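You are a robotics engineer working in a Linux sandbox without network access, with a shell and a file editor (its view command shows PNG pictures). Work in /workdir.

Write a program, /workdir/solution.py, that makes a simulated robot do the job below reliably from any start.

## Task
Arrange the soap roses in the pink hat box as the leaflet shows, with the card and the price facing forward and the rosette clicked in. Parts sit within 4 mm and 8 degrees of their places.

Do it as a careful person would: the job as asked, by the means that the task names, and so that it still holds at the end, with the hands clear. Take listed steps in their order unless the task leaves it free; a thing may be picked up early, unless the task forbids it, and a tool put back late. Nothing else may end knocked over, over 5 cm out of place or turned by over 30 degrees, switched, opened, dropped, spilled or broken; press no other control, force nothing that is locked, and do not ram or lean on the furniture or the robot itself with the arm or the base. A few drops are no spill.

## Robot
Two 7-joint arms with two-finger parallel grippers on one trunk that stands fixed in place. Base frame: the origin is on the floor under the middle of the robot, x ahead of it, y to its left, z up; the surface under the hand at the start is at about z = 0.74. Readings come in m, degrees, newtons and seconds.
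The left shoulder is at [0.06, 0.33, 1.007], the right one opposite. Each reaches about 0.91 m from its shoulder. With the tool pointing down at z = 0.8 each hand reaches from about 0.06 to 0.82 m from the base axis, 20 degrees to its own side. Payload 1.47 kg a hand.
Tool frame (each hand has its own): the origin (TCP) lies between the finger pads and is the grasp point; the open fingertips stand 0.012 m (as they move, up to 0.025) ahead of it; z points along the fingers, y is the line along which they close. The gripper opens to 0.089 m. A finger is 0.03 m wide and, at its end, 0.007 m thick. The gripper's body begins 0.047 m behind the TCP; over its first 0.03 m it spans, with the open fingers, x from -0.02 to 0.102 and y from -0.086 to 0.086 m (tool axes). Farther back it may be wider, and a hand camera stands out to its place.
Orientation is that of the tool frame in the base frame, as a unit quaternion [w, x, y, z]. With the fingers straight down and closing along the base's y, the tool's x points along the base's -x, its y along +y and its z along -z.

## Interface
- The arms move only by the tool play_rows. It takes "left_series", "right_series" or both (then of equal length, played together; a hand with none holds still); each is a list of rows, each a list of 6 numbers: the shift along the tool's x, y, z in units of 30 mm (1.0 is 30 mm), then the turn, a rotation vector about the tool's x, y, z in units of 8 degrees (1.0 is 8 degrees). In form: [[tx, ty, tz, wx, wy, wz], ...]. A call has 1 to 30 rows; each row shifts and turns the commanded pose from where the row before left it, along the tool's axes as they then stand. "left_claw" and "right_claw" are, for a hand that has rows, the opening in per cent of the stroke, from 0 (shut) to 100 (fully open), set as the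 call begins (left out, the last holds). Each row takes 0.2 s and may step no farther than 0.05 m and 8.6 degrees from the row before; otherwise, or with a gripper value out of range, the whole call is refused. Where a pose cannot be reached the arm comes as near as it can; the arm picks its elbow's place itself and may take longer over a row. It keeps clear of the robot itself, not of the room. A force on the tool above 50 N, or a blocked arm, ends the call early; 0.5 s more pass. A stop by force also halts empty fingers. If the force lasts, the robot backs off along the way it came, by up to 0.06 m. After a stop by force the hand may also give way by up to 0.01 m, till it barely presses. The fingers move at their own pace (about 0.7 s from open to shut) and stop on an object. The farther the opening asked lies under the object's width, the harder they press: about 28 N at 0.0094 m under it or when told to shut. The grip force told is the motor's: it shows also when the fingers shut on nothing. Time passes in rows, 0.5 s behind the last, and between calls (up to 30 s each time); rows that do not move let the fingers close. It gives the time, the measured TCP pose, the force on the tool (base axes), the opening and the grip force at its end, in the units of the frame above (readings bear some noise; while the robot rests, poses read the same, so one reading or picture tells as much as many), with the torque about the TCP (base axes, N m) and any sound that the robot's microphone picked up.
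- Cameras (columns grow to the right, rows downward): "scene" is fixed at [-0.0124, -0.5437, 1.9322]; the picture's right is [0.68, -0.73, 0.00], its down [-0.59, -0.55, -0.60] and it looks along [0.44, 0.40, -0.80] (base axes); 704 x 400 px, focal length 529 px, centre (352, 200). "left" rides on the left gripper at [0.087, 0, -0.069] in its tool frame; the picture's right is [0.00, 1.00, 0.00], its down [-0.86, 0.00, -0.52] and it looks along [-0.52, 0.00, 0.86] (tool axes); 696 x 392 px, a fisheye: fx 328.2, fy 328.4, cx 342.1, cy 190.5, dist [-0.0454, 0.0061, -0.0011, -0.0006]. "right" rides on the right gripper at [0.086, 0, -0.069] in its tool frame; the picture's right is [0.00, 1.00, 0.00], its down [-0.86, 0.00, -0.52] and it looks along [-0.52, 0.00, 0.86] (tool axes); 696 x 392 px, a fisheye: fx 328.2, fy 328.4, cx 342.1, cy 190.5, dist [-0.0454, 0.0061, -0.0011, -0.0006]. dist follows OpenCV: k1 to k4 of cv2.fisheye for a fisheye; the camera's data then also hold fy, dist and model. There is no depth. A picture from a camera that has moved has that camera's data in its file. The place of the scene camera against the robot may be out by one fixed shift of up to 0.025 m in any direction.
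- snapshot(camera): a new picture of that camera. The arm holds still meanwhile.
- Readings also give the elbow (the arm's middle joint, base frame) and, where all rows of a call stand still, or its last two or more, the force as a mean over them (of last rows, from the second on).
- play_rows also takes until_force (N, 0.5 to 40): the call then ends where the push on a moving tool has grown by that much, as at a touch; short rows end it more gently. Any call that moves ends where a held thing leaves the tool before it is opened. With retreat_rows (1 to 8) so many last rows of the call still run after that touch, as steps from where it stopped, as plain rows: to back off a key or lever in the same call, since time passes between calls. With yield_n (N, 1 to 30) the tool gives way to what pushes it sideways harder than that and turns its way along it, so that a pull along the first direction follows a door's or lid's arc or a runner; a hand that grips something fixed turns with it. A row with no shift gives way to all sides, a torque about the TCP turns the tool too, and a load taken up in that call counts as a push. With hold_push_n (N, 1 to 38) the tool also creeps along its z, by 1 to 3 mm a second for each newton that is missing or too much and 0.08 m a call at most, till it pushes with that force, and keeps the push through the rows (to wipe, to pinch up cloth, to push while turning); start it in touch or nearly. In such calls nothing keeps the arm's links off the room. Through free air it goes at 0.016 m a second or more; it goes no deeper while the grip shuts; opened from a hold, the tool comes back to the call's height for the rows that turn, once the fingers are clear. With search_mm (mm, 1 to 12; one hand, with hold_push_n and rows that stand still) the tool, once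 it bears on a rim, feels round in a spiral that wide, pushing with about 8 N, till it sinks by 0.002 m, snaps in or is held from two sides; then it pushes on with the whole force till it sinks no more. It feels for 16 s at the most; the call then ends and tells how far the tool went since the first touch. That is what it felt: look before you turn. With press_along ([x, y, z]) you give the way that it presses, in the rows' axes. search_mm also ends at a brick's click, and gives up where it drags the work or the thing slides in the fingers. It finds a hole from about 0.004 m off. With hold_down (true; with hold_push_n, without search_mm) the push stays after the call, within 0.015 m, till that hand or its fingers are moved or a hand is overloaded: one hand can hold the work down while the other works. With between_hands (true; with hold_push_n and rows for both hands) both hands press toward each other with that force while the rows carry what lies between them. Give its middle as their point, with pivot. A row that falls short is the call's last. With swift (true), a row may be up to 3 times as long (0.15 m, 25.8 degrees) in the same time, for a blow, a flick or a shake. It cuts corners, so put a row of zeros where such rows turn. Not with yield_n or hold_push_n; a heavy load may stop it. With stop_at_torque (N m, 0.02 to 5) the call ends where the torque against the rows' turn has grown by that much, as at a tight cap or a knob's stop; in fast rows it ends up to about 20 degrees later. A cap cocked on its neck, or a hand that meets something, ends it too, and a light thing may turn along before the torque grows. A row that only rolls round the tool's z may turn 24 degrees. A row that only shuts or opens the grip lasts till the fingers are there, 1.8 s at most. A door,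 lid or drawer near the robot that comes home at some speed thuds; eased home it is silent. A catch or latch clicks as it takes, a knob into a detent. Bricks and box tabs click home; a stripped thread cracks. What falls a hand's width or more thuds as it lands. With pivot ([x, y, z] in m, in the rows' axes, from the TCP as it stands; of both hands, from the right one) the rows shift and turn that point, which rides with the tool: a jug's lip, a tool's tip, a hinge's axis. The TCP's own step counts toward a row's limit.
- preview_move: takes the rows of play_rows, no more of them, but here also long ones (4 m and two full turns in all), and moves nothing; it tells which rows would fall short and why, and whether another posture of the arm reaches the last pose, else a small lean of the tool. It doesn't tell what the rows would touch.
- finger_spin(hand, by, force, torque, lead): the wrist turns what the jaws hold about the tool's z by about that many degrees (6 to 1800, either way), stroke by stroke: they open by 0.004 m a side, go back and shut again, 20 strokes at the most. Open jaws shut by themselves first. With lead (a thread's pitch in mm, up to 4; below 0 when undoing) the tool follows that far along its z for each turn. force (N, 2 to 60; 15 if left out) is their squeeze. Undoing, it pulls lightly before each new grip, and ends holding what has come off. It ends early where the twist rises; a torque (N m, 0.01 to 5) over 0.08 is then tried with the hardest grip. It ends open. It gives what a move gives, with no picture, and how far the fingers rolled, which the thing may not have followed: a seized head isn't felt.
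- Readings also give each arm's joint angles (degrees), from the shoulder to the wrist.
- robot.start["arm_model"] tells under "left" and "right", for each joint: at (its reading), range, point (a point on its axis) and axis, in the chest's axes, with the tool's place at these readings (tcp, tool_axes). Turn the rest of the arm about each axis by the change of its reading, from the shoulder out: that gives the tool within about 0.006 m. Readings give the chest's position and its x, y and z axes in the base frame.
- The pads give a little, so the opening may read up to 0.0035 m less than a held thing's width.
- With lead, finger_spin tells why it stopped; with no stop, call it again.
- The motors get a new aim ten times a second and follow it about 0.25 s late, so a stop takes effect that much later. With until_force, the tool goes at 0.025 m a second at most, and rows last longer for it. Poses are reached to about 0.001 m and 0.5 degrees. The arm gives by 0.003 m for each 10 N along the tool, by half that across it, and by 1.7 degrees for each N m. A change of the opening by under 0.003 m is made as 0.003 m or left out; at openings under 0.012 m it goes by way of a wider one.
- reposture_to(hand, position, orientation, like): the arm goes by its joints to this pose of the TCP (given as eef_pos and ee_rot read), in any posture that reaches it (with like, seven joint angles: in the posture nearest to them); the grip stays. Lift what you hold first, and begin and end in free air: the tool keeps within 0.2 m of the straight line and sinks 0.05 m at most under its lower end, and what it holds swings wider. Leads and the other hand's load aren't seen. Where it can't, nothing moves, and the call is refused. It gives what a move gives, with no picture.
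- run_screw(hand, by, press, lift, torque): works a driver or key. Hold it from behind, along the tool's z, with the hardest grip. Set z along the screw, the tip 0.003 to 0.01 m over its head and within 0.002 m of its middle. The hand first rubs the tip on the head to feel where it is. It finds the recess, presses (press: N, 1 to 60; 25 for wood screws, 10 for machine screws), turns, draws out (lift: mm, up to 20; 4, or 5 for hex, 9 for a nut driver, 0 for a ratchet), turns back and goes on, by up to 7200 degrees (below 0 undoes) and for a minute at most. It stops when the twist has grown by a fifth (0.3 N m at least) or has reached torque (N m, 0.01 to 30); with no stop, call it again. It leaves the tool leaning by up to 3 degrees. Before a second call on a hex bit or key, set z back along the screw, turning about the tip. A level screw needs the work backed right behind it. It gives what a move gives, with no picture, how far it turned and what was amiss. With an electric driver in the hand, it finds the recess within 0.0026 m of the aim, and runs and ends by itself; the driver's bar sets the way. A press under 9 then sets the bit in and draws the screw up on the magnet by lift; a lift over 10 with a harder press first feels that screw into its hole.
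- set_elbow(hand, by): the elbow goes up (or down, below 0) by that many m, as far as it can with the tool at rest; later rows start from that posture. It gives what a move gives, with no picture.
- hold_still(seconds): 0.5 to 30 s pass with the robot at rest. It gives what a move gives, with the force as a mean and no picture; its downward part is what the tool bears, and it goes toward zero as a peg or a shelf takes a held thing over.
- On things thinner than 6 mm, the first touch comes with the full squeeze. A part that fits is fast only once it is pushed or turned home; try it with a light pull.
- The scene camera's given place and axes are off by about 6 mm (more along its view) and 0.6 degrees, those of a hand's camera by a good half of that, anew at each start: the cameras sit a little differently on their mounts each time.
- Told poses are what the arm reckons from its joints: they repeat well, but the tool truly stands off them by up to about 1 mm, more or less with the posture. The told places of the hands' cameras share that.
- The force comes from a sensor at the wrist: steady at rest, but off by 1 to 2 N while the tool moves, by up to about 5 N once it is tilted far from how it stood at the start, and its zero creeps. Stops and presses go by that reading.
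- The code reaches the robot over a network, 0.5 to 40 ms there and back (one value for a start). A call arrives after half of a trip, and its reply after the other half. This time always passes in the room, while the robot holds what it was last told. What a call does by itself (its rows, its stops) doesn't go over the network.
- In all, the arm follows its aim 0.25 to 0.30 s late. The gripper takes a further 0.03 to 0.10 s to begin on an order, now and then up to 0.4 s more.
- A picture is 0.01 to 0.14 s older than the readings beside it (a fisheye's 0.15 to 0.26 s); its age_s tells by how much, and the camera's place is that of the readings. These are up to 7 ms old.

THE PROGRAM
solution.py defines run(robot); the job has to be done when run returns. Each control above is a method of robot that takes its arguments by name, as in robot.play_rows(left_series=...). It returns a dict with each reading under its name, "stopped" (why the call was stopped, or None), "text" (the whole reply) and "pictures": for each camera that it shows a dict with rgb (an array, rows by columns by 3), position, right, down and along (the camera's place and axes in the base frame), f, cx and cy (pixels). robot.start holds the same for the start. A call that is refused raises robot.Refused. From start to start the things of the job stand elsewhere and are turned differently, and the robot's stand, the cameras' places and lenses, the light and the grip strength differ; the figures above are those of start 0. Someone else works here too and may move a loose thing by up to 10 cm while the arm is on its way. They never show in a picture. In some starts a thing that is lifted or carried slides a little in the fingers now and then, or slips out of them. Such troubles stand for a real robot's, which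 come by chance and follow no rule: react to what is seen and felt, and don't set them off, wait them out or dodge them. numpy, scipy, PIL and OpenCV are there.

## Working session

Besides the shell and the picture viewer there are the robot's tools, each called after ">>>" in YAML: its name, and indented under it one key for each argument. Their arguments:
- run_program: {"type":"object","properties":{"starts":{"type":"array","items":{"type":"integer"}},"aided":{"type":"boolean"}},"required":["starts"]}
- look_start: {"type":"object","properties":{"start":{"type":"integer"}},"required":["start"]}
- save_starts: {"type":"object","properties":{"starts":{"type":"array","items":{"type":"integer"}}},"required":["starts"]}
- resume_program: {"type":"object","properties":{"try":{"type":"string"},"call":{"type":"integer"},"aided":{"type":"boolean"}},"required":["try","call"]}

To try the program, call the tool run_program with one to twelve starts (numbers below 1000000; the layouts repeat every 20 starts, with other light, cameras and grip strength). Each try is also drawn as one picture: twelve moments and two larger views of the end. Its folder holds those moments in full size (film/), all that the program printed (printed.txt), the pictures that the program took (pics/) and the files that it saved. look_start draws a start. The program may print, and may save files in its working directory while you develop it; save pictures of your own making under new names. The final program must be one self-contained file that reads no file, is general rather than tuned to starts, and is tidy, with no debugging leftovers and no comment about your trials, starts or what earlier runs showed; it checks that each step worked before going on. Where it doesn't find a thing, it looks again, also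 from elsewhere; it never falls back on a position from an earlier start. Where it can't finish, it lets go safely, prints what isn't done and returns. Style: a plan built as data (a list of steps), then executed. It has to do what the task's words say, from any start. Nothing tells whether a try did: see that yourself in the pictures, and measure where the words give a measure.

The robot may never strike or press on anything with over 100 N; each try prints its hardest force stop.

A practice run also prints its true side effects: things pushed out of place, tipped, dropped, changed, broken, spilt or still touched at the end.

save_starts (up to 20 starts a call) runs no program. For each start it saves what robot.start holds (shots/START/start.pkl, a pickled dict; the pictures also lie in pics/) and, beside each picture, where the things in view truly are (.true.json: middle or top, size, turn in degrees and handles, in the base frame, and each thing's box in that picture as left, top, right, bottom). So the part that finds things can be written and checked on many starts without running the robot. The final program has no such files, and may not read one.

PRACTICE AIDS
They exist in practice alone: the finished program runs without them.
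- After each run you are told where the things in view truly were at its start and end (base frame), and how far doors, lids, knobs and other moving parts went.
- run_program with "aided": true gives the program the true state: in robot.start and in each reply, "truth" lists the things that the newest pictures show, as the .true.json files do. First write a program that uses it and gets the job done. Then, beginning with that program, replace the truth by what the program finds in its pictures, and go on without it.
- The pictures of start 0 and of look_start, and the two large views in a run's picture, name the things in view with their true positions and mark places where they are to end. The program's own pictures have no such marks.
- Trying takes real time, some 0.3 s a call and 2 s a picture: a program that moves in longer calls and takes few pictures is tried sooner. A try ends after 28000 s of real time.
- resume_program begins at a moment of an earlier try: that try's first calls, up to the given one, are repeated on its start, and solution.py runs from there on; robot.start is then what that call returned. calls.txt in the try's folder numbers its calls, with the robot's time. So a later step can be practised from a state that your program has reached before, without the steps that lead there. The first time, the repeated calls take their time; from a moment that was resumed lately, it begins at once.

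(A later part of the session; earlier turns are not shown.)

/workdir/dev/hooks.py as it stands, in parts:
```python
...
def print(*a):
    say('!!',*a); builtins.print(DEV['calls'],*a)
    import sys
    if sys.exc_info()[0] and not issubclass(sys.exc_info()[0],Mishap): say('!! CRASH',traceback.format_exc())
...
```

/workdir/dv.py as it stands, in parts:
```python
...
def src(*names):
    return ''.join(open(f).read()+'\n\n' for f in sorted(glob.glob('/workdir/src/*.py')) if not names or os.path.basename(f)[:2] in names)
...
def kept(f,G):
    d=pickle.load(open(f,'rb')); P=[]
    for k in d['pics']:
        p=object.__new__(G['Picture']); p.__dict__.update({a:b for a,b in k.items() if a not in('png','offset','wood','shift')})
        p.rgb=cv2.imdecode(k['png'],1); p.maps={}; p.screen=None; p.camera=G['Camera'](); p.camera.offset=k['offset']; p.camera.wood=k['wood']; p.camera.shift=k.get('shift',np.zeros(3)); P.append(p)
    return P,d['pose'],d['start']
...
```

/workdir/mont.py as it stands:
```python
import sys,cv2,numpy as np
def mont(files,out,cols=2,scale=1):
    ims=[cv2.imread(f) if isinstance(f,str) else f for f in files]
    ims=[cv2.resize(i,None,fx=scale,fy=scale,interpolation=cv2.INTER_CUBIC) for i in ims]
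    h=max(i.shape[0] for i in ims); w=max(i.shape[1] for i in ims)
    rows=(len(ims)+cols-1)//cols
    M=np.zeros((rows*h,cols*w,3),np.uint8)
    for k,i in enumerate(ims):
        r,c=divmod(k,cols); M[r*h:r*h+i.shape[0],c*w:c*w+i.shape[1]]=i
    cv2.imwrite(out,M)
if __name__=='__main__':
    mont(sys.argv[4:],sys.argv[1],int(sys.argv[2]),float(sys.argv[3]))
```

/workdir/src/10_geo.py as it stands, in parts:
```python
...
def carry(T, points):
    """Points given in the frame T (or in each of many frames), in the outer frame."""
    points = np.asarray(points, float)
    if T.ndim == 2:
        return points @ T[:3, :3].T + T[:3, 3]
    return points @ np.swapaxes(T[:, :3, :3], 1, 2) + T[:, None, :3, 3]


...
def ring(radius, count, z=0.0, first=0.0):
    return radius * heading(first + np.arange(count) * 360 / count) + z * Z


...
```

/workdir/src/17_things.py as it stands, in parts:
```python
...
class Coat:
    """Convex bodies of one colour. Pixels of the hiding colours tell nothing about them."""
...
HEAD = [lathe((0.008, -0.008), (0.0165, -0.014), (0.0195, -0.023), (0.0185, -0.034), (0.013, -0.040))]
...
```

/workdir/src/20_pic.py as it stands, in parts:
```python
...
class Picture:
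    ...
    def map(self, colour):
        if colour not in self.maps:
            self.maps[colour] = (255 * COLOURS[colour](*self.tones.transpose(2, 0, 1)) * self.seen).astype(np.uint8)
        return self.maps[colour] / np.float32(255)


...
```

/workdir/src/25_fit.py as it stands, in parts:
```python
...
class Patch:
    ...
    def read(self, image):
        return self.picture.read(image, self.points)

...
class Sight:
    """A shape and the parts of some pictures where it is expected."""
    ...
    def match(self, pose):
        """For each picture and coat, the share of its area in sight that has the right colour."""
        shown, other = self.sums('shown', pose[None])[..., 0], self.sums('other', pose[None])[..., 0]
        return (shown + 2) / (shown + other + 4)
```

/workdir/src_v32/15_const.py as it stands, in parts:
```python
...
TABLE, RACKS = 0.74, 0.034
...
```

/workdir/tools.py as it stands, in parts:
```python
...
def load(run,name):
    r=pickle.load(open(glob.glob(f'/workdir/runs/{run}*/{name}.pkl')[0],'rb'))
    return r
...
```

View /workdir/v/a.png

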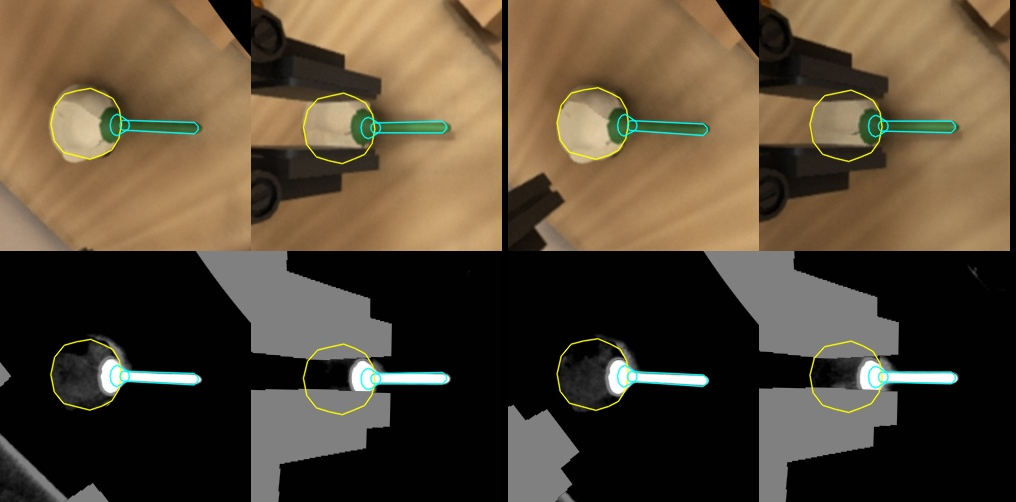

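```bash
cd /workdir; cat > t35.py <<'E'
from dv import *
exec(src())
import re
rows=[]
for f in sorted(glob.glob('runs/038_start*/fit_*.pkl')):
    d=pickle.load(open(f,'rb'))
    if d['colours'][-1]!='cream': continue
    P,pose,_=kept(f,globals()); S=Sight([Coat('cream',HEAD,1,('stem',))],P,pose); m=S.match(pose)[:,0]
    for p,mm in zip(P,m):
        pts=carry(pose,np.r_[ring(.008,8,-.026),ring(.004,4,-.02)]); ok=(p.read(p.seen,pts)>.9)&(p.read(p.map('stem'),pts)<.2)
        bg=carry(pose,-.023*Z)*[1,1,0]+ring(.045,16,TABLE); w=p.read(p.map('wood'),bg)>.5
        if ok.sum()>3: rows.append((mm,f[9:27],len(d['colours']),np.median(p.read(p.tones,pts)[ok],0).round(2),np.median(p.read(p.tones,bg)[w],0).round(2) if w.any() else None))
rows.sort(key=lambda r:r[0]); print(len(rows))
for r in rows[:22]+rows[40::25]: print('%.2f'%r[0],*r[1:])
E
python t35.py
```

```text
209
0.02 start120/fit_0406_ 1 [-0.61 -0.51  0.04] [-0.37  0.08 -0.05]
0.02 start120/fit_0412_ 1 [-0.62 -0.48  0.05] [-0.35  0.1  -0.08]
0.03 start120/fit_0412_ 1 [-0.69 -0.49  0.06] [-0.4   0.1  -0.09]
0.04 start120/fit_0406_ 1 [-0.64 -0.15 -0.05] [-0.33  0.06  0.01]
0.07 start120/fit_0397_ 1 [-0.78 -0.19  0.03] [-0.66  0.11 -0.15]
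0.12 start116/fit_0576_ 2 [-0.08 -0.07  0.07] [-0.19  0.03 -0.04]
0.13 start116/fit_0828_ 2 [-0.12 -0.07  0.07] [-0.19  0.03 -0.04]
0.17 start117/fit_0618_ 2 [-0.14 -0.04  0.1 ] [-0.09  0.03 -0.03]
0.19 start116/fit_0731_ 2 [-0.2  -0.06  0.08] [-0.29  0.03 -0.04]
0.23 start116/fit_0780_ 2 [-0.03 -0.08  0.1 ] [-0.46  0.08 -0.08]
0.26 start116/fit_0780_ 2 [-0.28 -0.06  0.07] [-0.38  0.04 -0.04]
0.31 start116/fit_0576_ 2 [-0.02 -0.08  0.1 ] [-0.46  0.08 -0.09]
0.34 start122/fit_0771_ 2 [-0.3  -0.03  0.03] [-0.28  0.03 -0.04]
0.36 start120/fit_2307_ 2 [ 0.09 -0.08  0.1 ] [ 0.14 -0.02  0.03]
0.41 start116/fit_0828_ 2 [-0.11 -0.08  0.1 ] [-0.52  0.08 -0.09]
0.42 start119/fit_0592_ 2 [-0.04 -0.08  0.11] [-0.16  0.01 -0.04]
0.46 start116/fit_0731_ 2 [-0.14 -0.08  0.1 ] [-0.56  0.08 -0.09]
0.47 start118/fit_0383_ 2 [-0.09 -0.05  0.1 ] [-0.11  0.02  0.03]
0.49 start120/fit_2464_ 2 [-0.07 -0.06  0.08] [ 0.14 -0.04  0.04]
0.56 start120/fit_1136_ 2 [-0.12 -0.04  0.08] [ 0.15 -0.05  0.09]
0.56 start120/fit_2464_ 2 [ 0.29 -0.14  0.16] [ 0.16 -0.02  0.  ]
0.57 start115/fit_0643_ 2 [-0.25 -0.05  0.08] [-0.18  0.    0.02]
0.72 start118/fit_0436_ 2 [ 0.23 -0.14  0.19] [ 0.03 -0.02  0.02]
0.83 start117/fit_0627_ 1 [-0.22 -0.11  0.16] [ 0.08 -0.02  0.04]
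0.87 start120/fit_1295_ 2 [-0.49 -0.1   0.12] [ 0.09 -0.03  0.04]
0.91 start118/fit_0845_ 1 [-1.38 -0.08  0.07] [-0.16  0.03  0.03]
0.94 start122/fit_0625_ 2 [ 0.25 -0.16  0.2 ] [-0.21  0.04 -0.04]
0.98 start118/fit_0446_ 1 [-0.37 -0.12  0.14] [-0.01 -0.    0.  ]
1.00 start121/fit_0848_ 1 [-1.53 -0.05  0.02] [-0.22  0.04  0.01]
```

```bash
cd /workdir && wc -l src/*.py && cat src/70_job.py
```

```text
   169 src/10_geo.py
    34 src/15_const.py
   135 src/17_things.py
   143 src/20_pic.py
   104 src/25_fit.py
   175 src/30_find.py
   145 src/32_loose.py
    77 src/40_scene.py
   340 src/50_arm.py
   127 src/60_grips.py
   682 src/70_job.py
    64 src/90_plan.py
  2195 total
# ---------------------------------------------------------------- the job

# Where the left camera stands to look over the bench, and how far it looks back; the right one mirrors it.
SURVEY = [(0.47, 0.41, 0.34), (0.58, 0.46, 0), (0.77, 0.40, 0), (0.75, 0.13, 0), (0.57, 0.18, 0), (0.43, 0.11, 0.22)]
FINDERS = {
    'rose': find_roses,
    'rosette': lambda pictures, colour: find_rosette(pictures),
    'card': lambda pictures, colour: find_sheets(pictures, 'card', TABLE + 0.105, 0.056),
    'price': lambda pictures, colour: find_sheets(pictures, 'price', TABLE + 0.065, 0.042),
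}
# How far a found thing may be off, along and about its own axes.
LYING_SLACK = {'rose': [0.004, 0.004, 0.004, 0.1, 0.1, 0], 'rosette': [0.004, 0.004, 0.004, 0.2, 0.2, 0.2],
               'card': [0.001, 0.002, 0.002, 0.04, 0.02, 0.02], 'price': [0.001, 0.002, 0.002, 0.04, 0.02, 0.02]}
STANDING_SLACK = {'rose': [0.004, 0.004, 0.001, 0.02, 0.02, 0], 'rosette': LYING_SLACK['rosette'],
                  'card': [0.003, 0.003, 0.001, 0.03, 0.03, 0.08], 'price': [0.003, 0.003, 0.001, 0.03, 0.03, 0.08]}
# How far a held thing may be off, along and about the tool's axes, by the part that is held.
HELD_SLACK = {'stem': [0.002, 0.0015, 0.002, 0.02, 0.04, 0.02], 'post': [0.003, 0.0015, 0.003, 0.02, 0.12, 0.02],
              'head': [0.002, 0.0007, 0.002, 0.06, 0.1, 0], 'rim': [0.003, 0.0005, 0.003, 0.01, 0.1, 0.05],
              'faces': [0.002, 0.0012, 0.002, 0.012, 0.05, 0.005], 'plate': [0.002, 0.0004, 0.002, 0.004, 0.05, 0.004]}
# A seated thing has play about this point on its z axis, by so much, and may show so far from its seat.
PLAY = {'rose': (0, [0.001, 0.001, 0.001, 0, 0, 0], 0.014), 'rosette': (0, [0.0005, 0.0005, 0.002, 0.05, 0.05, 0.25], 0.012),
        'price': (0.045, [0.0005, 0.0005, 0.001, 0.03, 0.03, 0.03], 0.007), 'card': (0.085, [0.001, 0.001, 0.001, 0.05, 0.05, 0.1], 0.01)}
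# Where an opening is felt for, round the place where it is seen.
SEARCH = np.r_[[0 * Z], ring(1, 6)[[0, 3, 1, 4, 2, 5]]]
# The axis that points down when a thing is laid on the bench.
RESTS = {'riser': -Z, 'rose': X, 'rosette': X, 'price': X, 'card': X}


@dataclass
class Transfer:
    thing: Thing
    arm: Arm
    grip: Grip
    move: Move
    cost: float


class Job:
    def __init__(self, robot, places):
        self.scene, self.places = Scene(), places
        self.arms = left, right = Arm(robot, 'left', self.scene), Arm(robot, 'right', self.scene)
        left.other, right.other = right, left
        self.box, self.snapped, self.troubles, self.rounds = None, False, [], 0

    @property
    def holder(self):
        return next((arm for arm in self.arms if arm.load), None)

    @property
    def seated_riser(self):
        return next((thing for thing in self.scene.things if thing.kind == 'riser' and thing.place), None)

    def thing(self, kind):
        return next((thing for thing in self.scene.things if thing.kind == kind), None)

    def filling(self, place):
        return next((thing for thing in self.scene.things if thing.place is place), None)

    def seat_of(self, place):
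        return self.thing(place.base).pose @ place.pose

    def troubles_with(self, thing):
        """How often picking something up has failed where this thing is."""
        return sum(norm(spot - thing.at) < 0.025 for spot in self.troubles)

    def nearest_arm(self, point):
        return self.arms[0 if point[1] > 0 else 1]

    # ---- looking

    def survey(self):
        pictures = []
        for arm in self.arms:
            arm.claw(0.0)
            arm.other.park()
            own = []
            for x, y, back in SURVEY:
                arm.go(frame([x, y * arm.side, 1.09], axes(-Z - back * X, -Y)) @ inverse(CAMERA))
                own.append(arm.look())
            if arm.camera.wood is None:
                learn_wood(arm.camera, own)
            pictures += own
        if self.box is None:
            pose = find_box(pictures)
            if pose is None:
                raise Mishap('the box is not in sight')
            seen = np.array([self.calibrate(arm, pose) for arm in self.arms[::-1]])
            if norm(seen[0] - seen[1]) > 0.006:
                raise Mishap('the box moved while the cameras were set')
            for arm, at in zip(self.arms[::-1], seen):
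                arm.correct(np.r_[seen.mean(0)[:2], FOAM] - at)
            if (pose := find_box(pictures)) is None:
                raise Mishap('the box is not in sight')
            self.box = Thing('box', pose)
            self.scene.things = [self.box]
        else:
            self.track_box(sorted(pictures, key=lambda picture: norm(picture.eye - self.box.at))[:4])
        if self.take_stock(pictures, 0.3):
            self.take_stock(pictures + self.look_round(), 0.2, SHEETS)
        self.scene.learn_heights(pictures)

    def look_round(self):
        """Pictures of the bench all round the box's foot, each time from other places."""
        self.rounds += 1
        pictures = []
        for outward in ring(1, 8, first=17 * self.rounds):
            foot = np.r_[self.box.at[:2], TABLE + 0.02] + (BOX_RADIUS + 0.03) * outward
            arm = self.nearest_arm(outward)
            with suppress(Mishap):
                arm.other.park()
                pictures.append(arm.view(foot, [-Z - 0.7 * outward], distance=0.22))
        return pictures

    def calibrate(self, arm, box):
        """Shows the box's holes to the hand's camera from sides and turns that differ as much as may be."""
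        arm.other.park()
        ways, tools = vantages()
        tools = shifted(tools, box[:3, 3] - 0.23 * ways)[ways[:, 2] < -0.8]
        costs, pictures = np.zeros(len(tools)), []
        for _ in range(5):
            arm.attain(lambda: arm.choose(tools[:, None], costs, [(arm.balls(), 0.02)]), 'look')
            pictures.append(arm.look())
            costs += 6 * np.exp(-(apart(tools, arm.pose) / 50) ** 2)
        if (seen := calibrate(arm.camera, pictures, box)) is None:
            raise Mishap('the box moved while the cameras were set')
        return seen

    def take_stock(self, pictures, least, fallen=()):
        """Lists the loose things that are still needed, sheets also where they may have fallen; gives what is not found."""
        things = self.scene.things = [thing for thing in self.scene.things if thing.place or thing is self.box]
        if not self.thing('riser') and (pose := find_riser(pictures, self.box.pose)) is not None:
            things.append(Thing('riser', pose))
        needed = [(place.kind, place.colour) for place in self.places if not self.filling(place) and place.kind != 'riser']
        top = self.box.at + (0.05 if any(thing.kind == 'rose' for thing in things) else RIM) * Z
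        screened = [picture.behind(top) for picture in pictures]
        found = [thing for kind, colour in dict.fromkeys(needed) for thing in FINDERS[kind](screened, colour)]
        found += [thing for kind in fallen if (kind, '') in needed for thing in find_lying_sheets(screened, kind)]
        self.scene.boards = find_boards(pictures, [thing for thing in found if thing.upright and thing.score > 0.35])
        for thing in found:
            if thing.upright and self.scene.level(thing.at) == TABLE or thing.at[0] > 0.87 or abs(thing.at[1]) > 0.54:
                thing.score /= 2
            thing.score *= 0.8 ** min(self.troubles_with(thing), 3)
        for thing in sorted(found, key=lambda thing: -thing.score):
            middle = thing.solids[0].pose[:3, 3]
            room = 0.03 if thing.kind in SHEETS and thing.upright else 0.012
            taken = any(other.solids[0].distance(np.r_[middle[:2], other.solids[0].pose[2, 3]]) < (room if other is self.box else 0.012)
                        for other in things)
            if (thing.kind, thing.colour) in needed and not taken and thing.score > least:
                needed.remove((thing.kind, thing.colour))
                things.append(thing)
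        if (rosette := self.thing('rosette')) and not rosette.place:
            self.orient(rosette, nearest_views(screened, rosette.at, 4))
        return needed

    def orient(self, rosette, pictures):
        """Finds the way that the pin of the lying rosette points."""
        middle = rosette.solids[0].pose[:3, 3]
        sight = Sight(rosette.coats, pictures, rosette.pose, step=0.0008)
        starts = [frame(middle, axes(way, -Z)) @ frame(-SOLIDS['rosette'][0].pose[:3, 3]) for way in ring(1, 8)]
        poses = np.array([sight.fit(pose, [0.003] * 3 + [0.3] * 3, shifted(pose, middle - pose[:3, 3]), 12) for pose in starts])
        rosette.pose = poses[sight.score(poses).argmax()]

    def locate(self, thing, pictures):
        """Measures a thing that is about where it was thought to be."""
        holder = self.holder if thing.held else None
        if thing.kind == 'riser':
            pose, count = fit_ring(pictures, INNER_HOLES, thing.pose, [0.01, 0.01, 0.005, 0.05, 0.05, 0.2])
            found = count >= 6
        else:
            sight = Sight(thing.coats, pictures, thing.pose)
            slack = HELD_SLACK[thing.held] if holder else STANDING_SLACK[thing.kind] if thing.upright else LYING_SLACK[thing.kind]
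            pose = sight.fit(thing.pose, slack, holder.pads if holder else None)
            match = sight.match(pose)
            if thing.kind in SHEETS and not holder:
                match = match[:, :1]
            found = match.mean(0).min() > (0.3 if thing.held == 'head' else 0.45) and match[-1].max() > 0.3
        if not found:
            raise Mishap(f'the {thing.name} is not where it was expected')
        thing.pose = pose
        if holder:
            holder.hold(thing, holder.grip)

    def measure_box(self, pictures):
        """The box's pose by its open holes, and how many of the holes in sight bear that out and how many do not."""
        holes, riser = OUTER_HOLES, self.seated_riser
        sightings = [(picture, find_holes(picture, self.box.at + 0.014 * Z, 0.11)) for picture in pictures]
        if riser:
            holes = np.r_[holes, carry(inverse(self.box.pose) @ riser.pose, np.r_[INNER_HOLES, [TUBE * Z]])]
            sightings += [(picture, find_holes(picture, riser.at + TUBE * Z, 0.02, 'paper')) for picture in pictures]
        level = shifted(self.box.pose, (FOAM - self.box.at[2]) * Z)
        pose, count = fit_holes(sightings, holes, level, np.array([0.002, 0.002, 0.0003, 0, 0, 0.005]))
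        return pose, count, sum(len(pixels) for _, pixels in sightings) - count

    def align(self, pictures):
        """Corrects the place of the box and all in it; tells whether the pictures show it there."""
        pose, agree, disagree = self.measure_box(pictures)
        if agree > disagree:
            self.move_box(pose)
        return agree > disagree

    def register(self, picture):
        """Corrects a picture's place by the box's holes, so that what it shows is measured from the box."""
        pose, agree, disagree = self.measure_box([picture])
        if agree > disagree + 1:
            picture.told = self.box.pose @ inverse(pose) @ picture.told
        return picture

    def track_box(self, pictures):
        """Finds the box after it may have been shifted and turned: roughly by its colours, then by its holes."""
        before, step, swings = self.box.pose, 0.004, np.arange(-42, 43, 3)
        placed = [thing for thing in self.scene.things if thing.place]
        roses = [thing for thing in placed if thing.kind == 'rose']
        marks = [(rose.colour, rose.at + ring(0.014, 6, 0.03)) for rose in roses]
        marks += [('satin', thing.solids[0].pose[:3, 3] + ring(0.006, 8)) for thing in placed if thing.kind == 'rosette']
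        marks += [('box', carry(before, POCKET_TOP))]
        for foam in (ring(0.088, 20), ring(0.045, 10, RISER_HEIGHT * bool(self.seated_riser))):
            marks += [('foam', np.array([point for point in carry(before, foam) if all(norm((point - rose.at)[:2]) > 0.035 for rose in roses)]))]
        shifts, scores = level_grid(0, 0.26, step), -0.01 * np.abs(swings)[:, None, None]
        for colour, points in [mark for mark in marks if len(mark[1])]:
            shade = vote(pictures, colour, shifts + np.r_[self.box.at[:2], points[0, 2]])
            scores = scores + np.array([gather(shade, (points - self.box.at) @ turn(Z, swing).T, step) for swing in swings])
        k, i, j = np.unravel_index((scores * (norm(shifts) < 0.13)).argmax(), scores.shape)
        pose = frame(self.box.at + shifts[i, j], turn(Z, swings[k]) @ before[:3, :3])
        fitted = fit_ring(pictures, OUTER_HOLES, pose, [0.01, 0.01, 0.0005, 0, 0, 0.1], 0.02)[0]
        if all(thing.kind == 'riser' for thing in placed):
            fitted = box_front(pictures, fitted)
        for trial in (fitted, pose, before):
            self.move_box(trial)
            if self.align(pictures):
                return True
        return False

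    def find_box_again(self, arm):
        arm.other.park()
        for _ in range(2):
            if self.track_box([arm.view(self.box.at, [-Z + 0.25 * side * Y], distance=0.27) for side in (1, -1)]):
                return
        raise Mishap('the box is not in sight')

    def move_box(self, pose):
        change = pose @ inverse(self.box.pose)
        for thing in self.scene.things:
            if thing.place or thing is self.box:
                thing.pose = change @ thing.pose

    # ---- planning

    def plan_take(self, arm, thing, grip):
        """The best way in to the thing and up again: hover, near, grip, lifted."""
        held = bool(thing.held)
        tools = (thing.pose @ grip.rolls[:, None] @ grip.holds).reshape(-1, 4, 4)
        costs = np.tile(grip.costs, len(grip.rolls)) + (0 if held else (angle(tools[:, :3, 2], -Z) / 35) ** 2)
        paths = np.stack([tools @ frame(-0.055 * Z), tools @ frame(-0.025 * Z), tools, shifted(tools, (0 if held else 0.05) * Z)], 1)
        spheres = gripper_balls(grip.opened)
        needs = [(spheres, 0.008), (spheres, 0.0005), (spheres, 0.0005), (spheres, -0.01)]
        return arm.choose(paths, costs, needs, ignore=[] if held else [arm.other])

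    def plan_put(self, arm, place, hold):
        """The best way down to the place for a thing with this hold: hover, let go."""
        seating = place.seating
        tools = self.seat_of(place) @ spins(seating.turns) @ hold
        paths = np.stack([shifted(tools, seating.hover * Z), shifted(tools, max(seating.drop, 0) * Z)], 1)
        spheres = gripper_balls(LAST_GRIPS[place.kind].loose)
        return arm.choose(paths, np.zeros(len(tools)), [(spheres, 0.012), (spheres, -0.001)], ignore=[arm.other])

    def last_grip(self, arm, place):
< truncated lines 281-430 >
...(tool, (seating.meets + 0.005) * Z), guard=4)
        arm.aim, unloaded = arm.pose, arm.force
        arm.probe(shifted(tool, seating.inside * Z), guard=seating.force)
        if arm.touched or (arm.force - unloaded)[2] > 2:
            arm.slide(shifted(tool, (seating.meets + 0.005) * Z))
            return False
        short = arm.probe(shifted(tool, seating.drop * Z))
        if short > 0.003 - min(seating.drop, 0):
            arm.probe(shifted(arm.aim, -short * Z), guard=7)
        if seating.rest:
            arm.probe(shifted(arm.aim, -seating.rest * unit(self.seat_of(place)[:3, 2] * [1, 1, 0])))
        return True

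    def seat(self, arm, place):
        """Lowers the held thing into its place and lets go. What gives in the fingers is measured anew after a miss."""
        thing, searched = arm.load, False
        for attempt, swing in enumerate((0, 35, -35, 0)):
            arm.other.park()
            move = arm.attain(lambda: self.plan_put(arm, place, inverse(arm.held_at)), f'put the {thing.name} in')
            pictures = [] if thing.kind == 'riser' else self.inspect(arm, swing)
            searched = not self.align([arm.look()]) and not searched
            if searched:
                self.find_box_again(arm.other)
                continue
            if pictures:
                self.locate(thing, [self.register(picture) for picture in pictures])
            tool = self.seat_of(place) @ spins(place.seating.turns)[move.option] @ inverse(arm.held_at)
            offsets = SEARCH if thing.kind in ('riser', 'rosette') else (SEARCH[:1], SEARCH[:1], SEARCH[:4], SEARCH[4:])[attempt]
            if any(self.feel_in(arm, place, shifted(tool, place.seating.search * offset)) for offset in offsets):
                arm.let_go()
                thing.pose, thing.place = self.seat_of(place), place
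                arm.slide(shifted(arm.aim, 0.06 * Z))
                return thing
            arm.slide(shifted(tool, place.seating.hover * Z))
        raise Mishap(f'the {thing.name} does not go in')

    def shows(self, thing, pictures):
        """Whether the pictures show the thing in its place."""
        if not self.align(pictures) and len(pictures) > 1:
            self.track_box(pictures)
        if thing.kind == 'riser':
            thing.pose, count = fit_ring(pictures, INNER_HOLES, thing.pose, [0.01, 0.01, 0.005, 0.05, 0.05, 0.2])
            seated = count >= 6 and norm(thing.at - self.seat_of(thing.place)[:3, 3]) < 0.004 and angle(thing.pose[:3, 2], Z) < 3
            level = frame(np.r_[thing.at[:2], self.box.at[2] + RISER_HEIGHT], turn(Z, azimuth(thing.pose[:3, 0])))
            thing.pose = fit_ring(pictures, INNER_HOLES, level, [0.01, 0.01, 0, 0, 0, 0.2])[0]
            return seated
        seat, (pivot, slack, within) = self.seat_of(thing.place), PLAY[thing.kind]
        sight = Sight(thing.coats, pictures, seat)
        pose = sight.fit(seat, slack, seat @ frame(pivot * Z))
        if thing.kind == 'rosette':
            thing.pose = pose
        return sight.match(pose).max(0).min() > 0.55 and norm(pose[:3, 3] - seat[:3, 3]) < within

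    def verify(self, arm, thing):
        """Checks that the thing stays in its place; a doubt is settled by closer looks."""
        if thing.kind == 'rose' and self.shows(thing, [arm.look()]):
            return
        ahead = -self.box.pose[:3, 0] * {'price': 0.7, 'card': 0.35}.get(thing.kind, 0.1)
        aside = self.box.pose[:3, 1]
        for swing in (0.35, 0.15):
            if self.shows(thing, [arm.view(thing.at, [ahead + side * swing * aside - Z], ignore=[thing], distance=0.18) for side in (1, -1)]):
                return
        self.scene.forget(thing)
        raise Mishap(f'the {thing.name} is not in its place')

    def put(self, place):
        arm = self.fetch(place)
        arm.heard = ''
        thing = self.seat(arm, place)
        self.snapped |= thing.kind == 'rosette' and 'snap' in arm.heard
        self.verify(arm, thing)

    def click_in(self):
        """Takes the loose rosette by its post, turns it to the front and pushes it down till it snaps."""
        def plan(arm):
            tools, seated = rosette.pose @ BY_POST.holds, self.seat_of(IN_SOCKET) @ BY_POST.holds
            paths = np.stack([shifted(tools, 0.05 * Z), tools, seated], 1)
            return arm.choose(paths, BY_POST.costs, [(gripper_balls(BY_POST.opened), 0.0005)] * 3, ignore=[rosette, self.box, arm.other])

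        if self.snapped:
            return
        if not (rosette := self.filling(IN_SOCKET)):
            raise Mishap('the rosette is not in its socket')
        arm = min(self.arms, key=lambda arm: (not plan(arm), norm(arm.pose[:3, 3] - rosette.at)))
        arm.other.park()
        self.verify(arm, rosette)
        arm.attain(lambda: plan(arm), 'press the rosette')
        arm.claw(BY_POST.opened)
        if not self.align([arm.look()]):
            raise Mishap('the box is not where it was expected')
        move, arm.heard = arm.attain(lambda: plan(arm), 'press the rosette'), ''
        with self.gripping(arm, BY_POST, move.poses[1]):
            arm.slide(shifted(move.poses[2], 0.003 * Z), guard=6)
            for force in (8, 15, 22, 29):
                if 'snap' not in arm.heard:
                    arm.probe(shifted(move.poses[2], -0.001 * force * Z), guard=force)
        self.snapped = 'snap' in arm.heard
        self.verify(arm, rosette)
        if not self.snapped:
            raise Mishap('the rosette does not click in')

    @contextmanager
    def gripping(self, arm, grip, tool):
        """Goes down to a part of the box, grips it for a while and goes up again."""
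        try:
            if arm.slide(tool, guard=4) > 0.003:
                raise Mishap(f'the fingers met something at the {grip.part}')
            arm.claw(grip.shut)
            if not grip.feels[0] < arm.width < grip.feels[1]:
                raise Mishap(f'the fingers missed the {grip.part}')
            yield
        finally:
            arm.load = None
            arm.claw(grip.loose)
            arm.slide(shifted(arm.aim, 0.06 * Z))

    # ---- the box's turn, and mending

    def face_box(self):
        """Turns the box by its key if its front does not face the robot."""
        def swing():
            return wrap(180 - azimuth(self.box.pose[:3, 0]))

        if abs(swing()) > 25:
            self.turn_box(swing())
        if abs(swing()) > 25:
            raise Mishap('the box still faces away')

    def turn_box(self, swing):
        """Lifts the box a little by its key and turns it on the spot."""
        def plan():
            tools = (box.pose @ BY_KEY.rolls[:, None] @ BY_KEY.holds).reshape(-1, 4, 4)
            ways = [np.array([frame(box.at + 0.01 * Z, turn(Z, share * by)) @ frame(-box.at) for share in np.linspace(0, 1, 7)])
                    for by in (swing, swing - 360 * np.sign(swing))]
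            paths = np.concatenate([np.concatenate([shifted(tools, 0.06 * Z)[:, None], tools[:, None], way @ tools[:, None]], 1) for way in ways])
            costs = np.concatenate([np.tile(BY_KEY.costs, len(BY_KEY.rolls)) + extra for extra in (0, 1)])
            return arm.choose(paths, costs, [(gripper_balls(BY_KEY.opened), 0.005)] * paths.shape[1], ignore=[box])

        box, arm = self.box, self.nearest_arm(self.box.at)
        self.find_box_again(arm)
        arm.attain(plan, 'turn the box')
        arm.claw(BY_KEY.opened)
        if not self.align([arm.look()]):
            raise Mishap('the box is not where it was expected')
        move = arm.attain(plan, 'turn the box')
        try:
            with self.gripping(arm, BY_KEY, move.poses[1]):
                arm.hold(box, BY_KEY)
                for pose in move.poses[2:]:
                    arm.slide(pose)
                arm.slide(shifted(arm.aim, -0.011 * Z), guard=5)
        finally:
            box.pose = frame(np.r_[box.at[:2], FOAM], turn(Z, azimuth(box.pose[:3, 0])))
        pose = find_box([arm.view(box.at, [-Z + 0.4 * side * Y], distance=0.22) for side in (1, -1)])
        if pose is None:
            raise Mishap('the box is not in sight')
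        box.pose = pose

    def plan_set_down(self, arm):
        """A way to lay the held thing low on a free part of the bench: hover, just above it."""
        thing, spheres = arm.load, arm.balls()
        spots = grid(np.arange(0.3, 0.6, 0.03), np.arange(-0.48, 0.5, 0.04), [TABLE + 0.07])
        costs = 100 * (0.07 - self.scene.distance(spots, [thing])) + 2 * norm(spots - [0.36, 0.2 * arm.side, TABLE])
        spots, costs = spots[np.argsort(costs)[:8]] * [1, 1, 0], np.sort(costs)[:8]
        tools = slants(55)
        lows = carry(tools, spheres[:, :3])[..., 2] - spheres[:, 3] - RACKS * (spheres[:, 2] < -0.03)
        tools = shifted(tools, (TABLE + 0.004 - lows.min(1))[:, None] * Z)
        middles = (tools @ arm.held_at @ SOLIDS[thing.kind][0].pose)[:, :3, 3]
        rests = (middles[:, 2] - TABLE) / 0.008 + (angle((tools @ arm.held_at)[:, :3, :3] @ RESTS[thing.kind], -Z) / 30) ** 2 * (thing.kind != 'rose')
        tools = np.concatenate([shifted(tools, spot - middles * [1, 1, 0]) for spot in spots])
        paths = np.stack([shifted(tools, 0.07 * Z), tools], 1)
        return arm.choose(paths, (costs[:, None] + rests).ravel(), [(spheres, 0.012), (spheres, 0.0)])

    def set_down(self, arm):
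        with suppress(Mishap):
            arm.other.park()
        move = arm.attain(lambda: self.plan_set_down(arm), f'set the {arm.load.name} down')
        arm.slide(shifted(move.poses[1], -0.002 * Z), guard=4)
        arm.let_go()
        arm.slide(arm.aim @ frame(-0.05 * Z))

    def shove(self, thing):
        """Pushes a thing that lies too close to others toward free room with the shut fingers."""
        def plan(arm, way):
            line = middle + np.array([-0.042 * way + 0.06 * Z, -0.042 * way, 0 * way, 0.035 * way, 0.02 * way + 0.06 * Z])
            paths = np.stack([shifted(tools, point) for point in line], 1)
            costs = np.where(arm.clearance(paths[:, 1], spheres) > 0.001, angle(tools[:, :3, 2], -Z) / 30, np.inf)
            return arm.choose(paths, costs, [(spheres, 0.002)] * len(line), ignore=[thing, arm.other])

        middle, spheres, tools = thing.solids[0].pose[:3, 3], gripper_balls(0), slants(43) @ frame(-(reach(0) - 0.006) * Z)
        self.troubles.append(thing.at.copy())
        ways = sorted(ring(1, 24), key=lambda way: -self.scene.distance(middle + 0.04 * Z + [0.03 * way, 0.07 * way], [thing]).sum())
        arms = [self.nearest_arm(middle), self.nearest_arm(middle).other]
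        arm, way = next(((arm, way) for way in ways for arm in arms if plan(arm, way)), (arms[0], ways[0]))
        arm.other.park()
        arm.claw(0.0)
        move = arm.attain(lambda: plan(arm, way), f'push the {thing.name} aside')
        if arm.slide(move.poses[1], guard=4) < 0.01:
            arm.slide(move.poses[3], guard=4, pace=0.003)
        arm.slide(shifted(arm.aim, move.poses[4][:3, 3] - move.poses[3][:3, 3]), guard=6)

    def drag(self, arm, sheet, way, swing):
        """Presses on the sheet and takes it along the way, or a part of it, while turning it."""
        def course(share):
            shares = np.linspace(0, share, 30)
            points = np.column_stack([np.interp(shares * length, lengths, column) for column in way.T])
            return np.array([frame(point + 0.004 * Z, turn(Z, swing * part)) for point, part in zip(points, shares)])

        lengths = np.r_[0, np.cumsum(norm(np.diff(way, axis=0)) + 1e-6)]
        length = min(lengths[-1], 0.13)
        courses = np.concatenate([course(share)[None] @ PRESSES[:, None] for share in (1, 0.5, 0.25)])
        paths = np.concatenate([shifted(courses[:, :1], 0.06 * Z), courses[:, [0, 7, 14, 22, 29]]], 1)
        tips = carry(inverse(sheet.pose), way[0] + (PRESS_WIDTH / 2 + 0.005) * np.array([1, -1])[:, None, None] * PRESSES[:, :3, 1])
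        costs = np.repeat(np.abs(PRESS_LEANS) / 30, 12) + 800 * SOLIDS[sheet.kind][0].distance(tips * [0, 1, 1]).max(0)
        costs = np.concatenate([costs + extra for extra in (0, 3, 6)])
        needs = [(gripper_balls(PRESS_WIDTH), least) for least in [0.01] + [0.001] * 5]
        poses = courses[arm.attain(lambda: arm.choose(paths, costs, needs, ignore=[sheet]), f'slide the {sheet.name}').option]
        arm.claw(PRESS_WIDTH)
        arm.slide(shifted(poses[0], (sheet.at[2] + 0.008 - way[0, 2]) * Z), guard=4)
        if not arm.touched:
            arm.probe(shifted(poses[0], -0.01 * Z), guard=3)
        poses = shifted(poses, (arm.pose[2, 3] - poses[0, 2, 3]) * Z)
        arm.play(poses, hold_push_n=4, press_along=(-Z @ poses[0, :3, :3]).tolist())
        sheet.pose = poses[-1] @ inverse(poses[0]) @ sheet.pose
        arm.slide(shifted(arm.pose, 0.05 * Z))

    def slide_out(self, sheet):
        """Drags a sheet that has fallen till its top stands out over the bench's edge, beside the robot's platform."""
        arm, goal, slant = self.arms[1], np.array([self.scene.edge + 0.012, -0.495, TABLE]), 10
        arm.other.park()
        for _ in range(12):
            pictures = [arm.view(sheet.at, ring(0.5, 12) - Z, ignore=[sheet], distance=0.2)]
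            pictures.append(arm.view(sheet.at, ring(0.5, 12) - Z, ignore=[sheet], distance=0.2, unlike=pictures[0]))
            found = find_lying_sheets([picture.behind(self.box.at + RIM * Z) for picture in pictures], sheet.kind, sheet.at)
            if not any(other.score > 0.2 for other in found):
                self.troubles.append(sheet.at.copy())
                raise Mishap(f'the {sheet.name} is not where it was expected')
            sheet.pose = max(found, key=lambda other: other.score).pose
            if self.plan_take(arm, sheet, LAST_GRIPS[sheet.kind]):
                return
            start = carry(sheet.pose, PRESS_POINTS[sheet.kind])
            start[2] = self.scene.level(start)
            swing, near = wrap(slant - azimuth(sheet.pose[:3, 2])), norm(goal - start) < 0.09
            if near and abs(swing) < 25:
                self.drag(arm, sheet, np.array([start, goal]), swing)
            else:
                # A sheet turns only while it travels.
                halt = goal + (0.18 * heading(60) if near else 0.055 * heading(30))
                self.drag(arm, sheet, self.scene.way(start, halt, [sheet]), np.clip(swing, -70, 70))
        raise Mishap(f'the {sheet.name} does not come to the edge')

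    def recover(self, place):
        """Gets to know again where everything is. A held thing is kept for another try; a sheet is not laid flat."""
        arm = self.holder
        if arm and place and place.takes(arm.load) and arm.load.retries < (TRIES if arm.load.kind in SHEETS else 1):
            arm.load.retries += 1
            self.find_box_again(arm.other)
            return
        if arm:
            self.set_down(arm)
        self.survey()

    def finish(self):
        if self.holder:
            self.set_down(self.holder)
        for arm in self.arms:
            arm.park()
```

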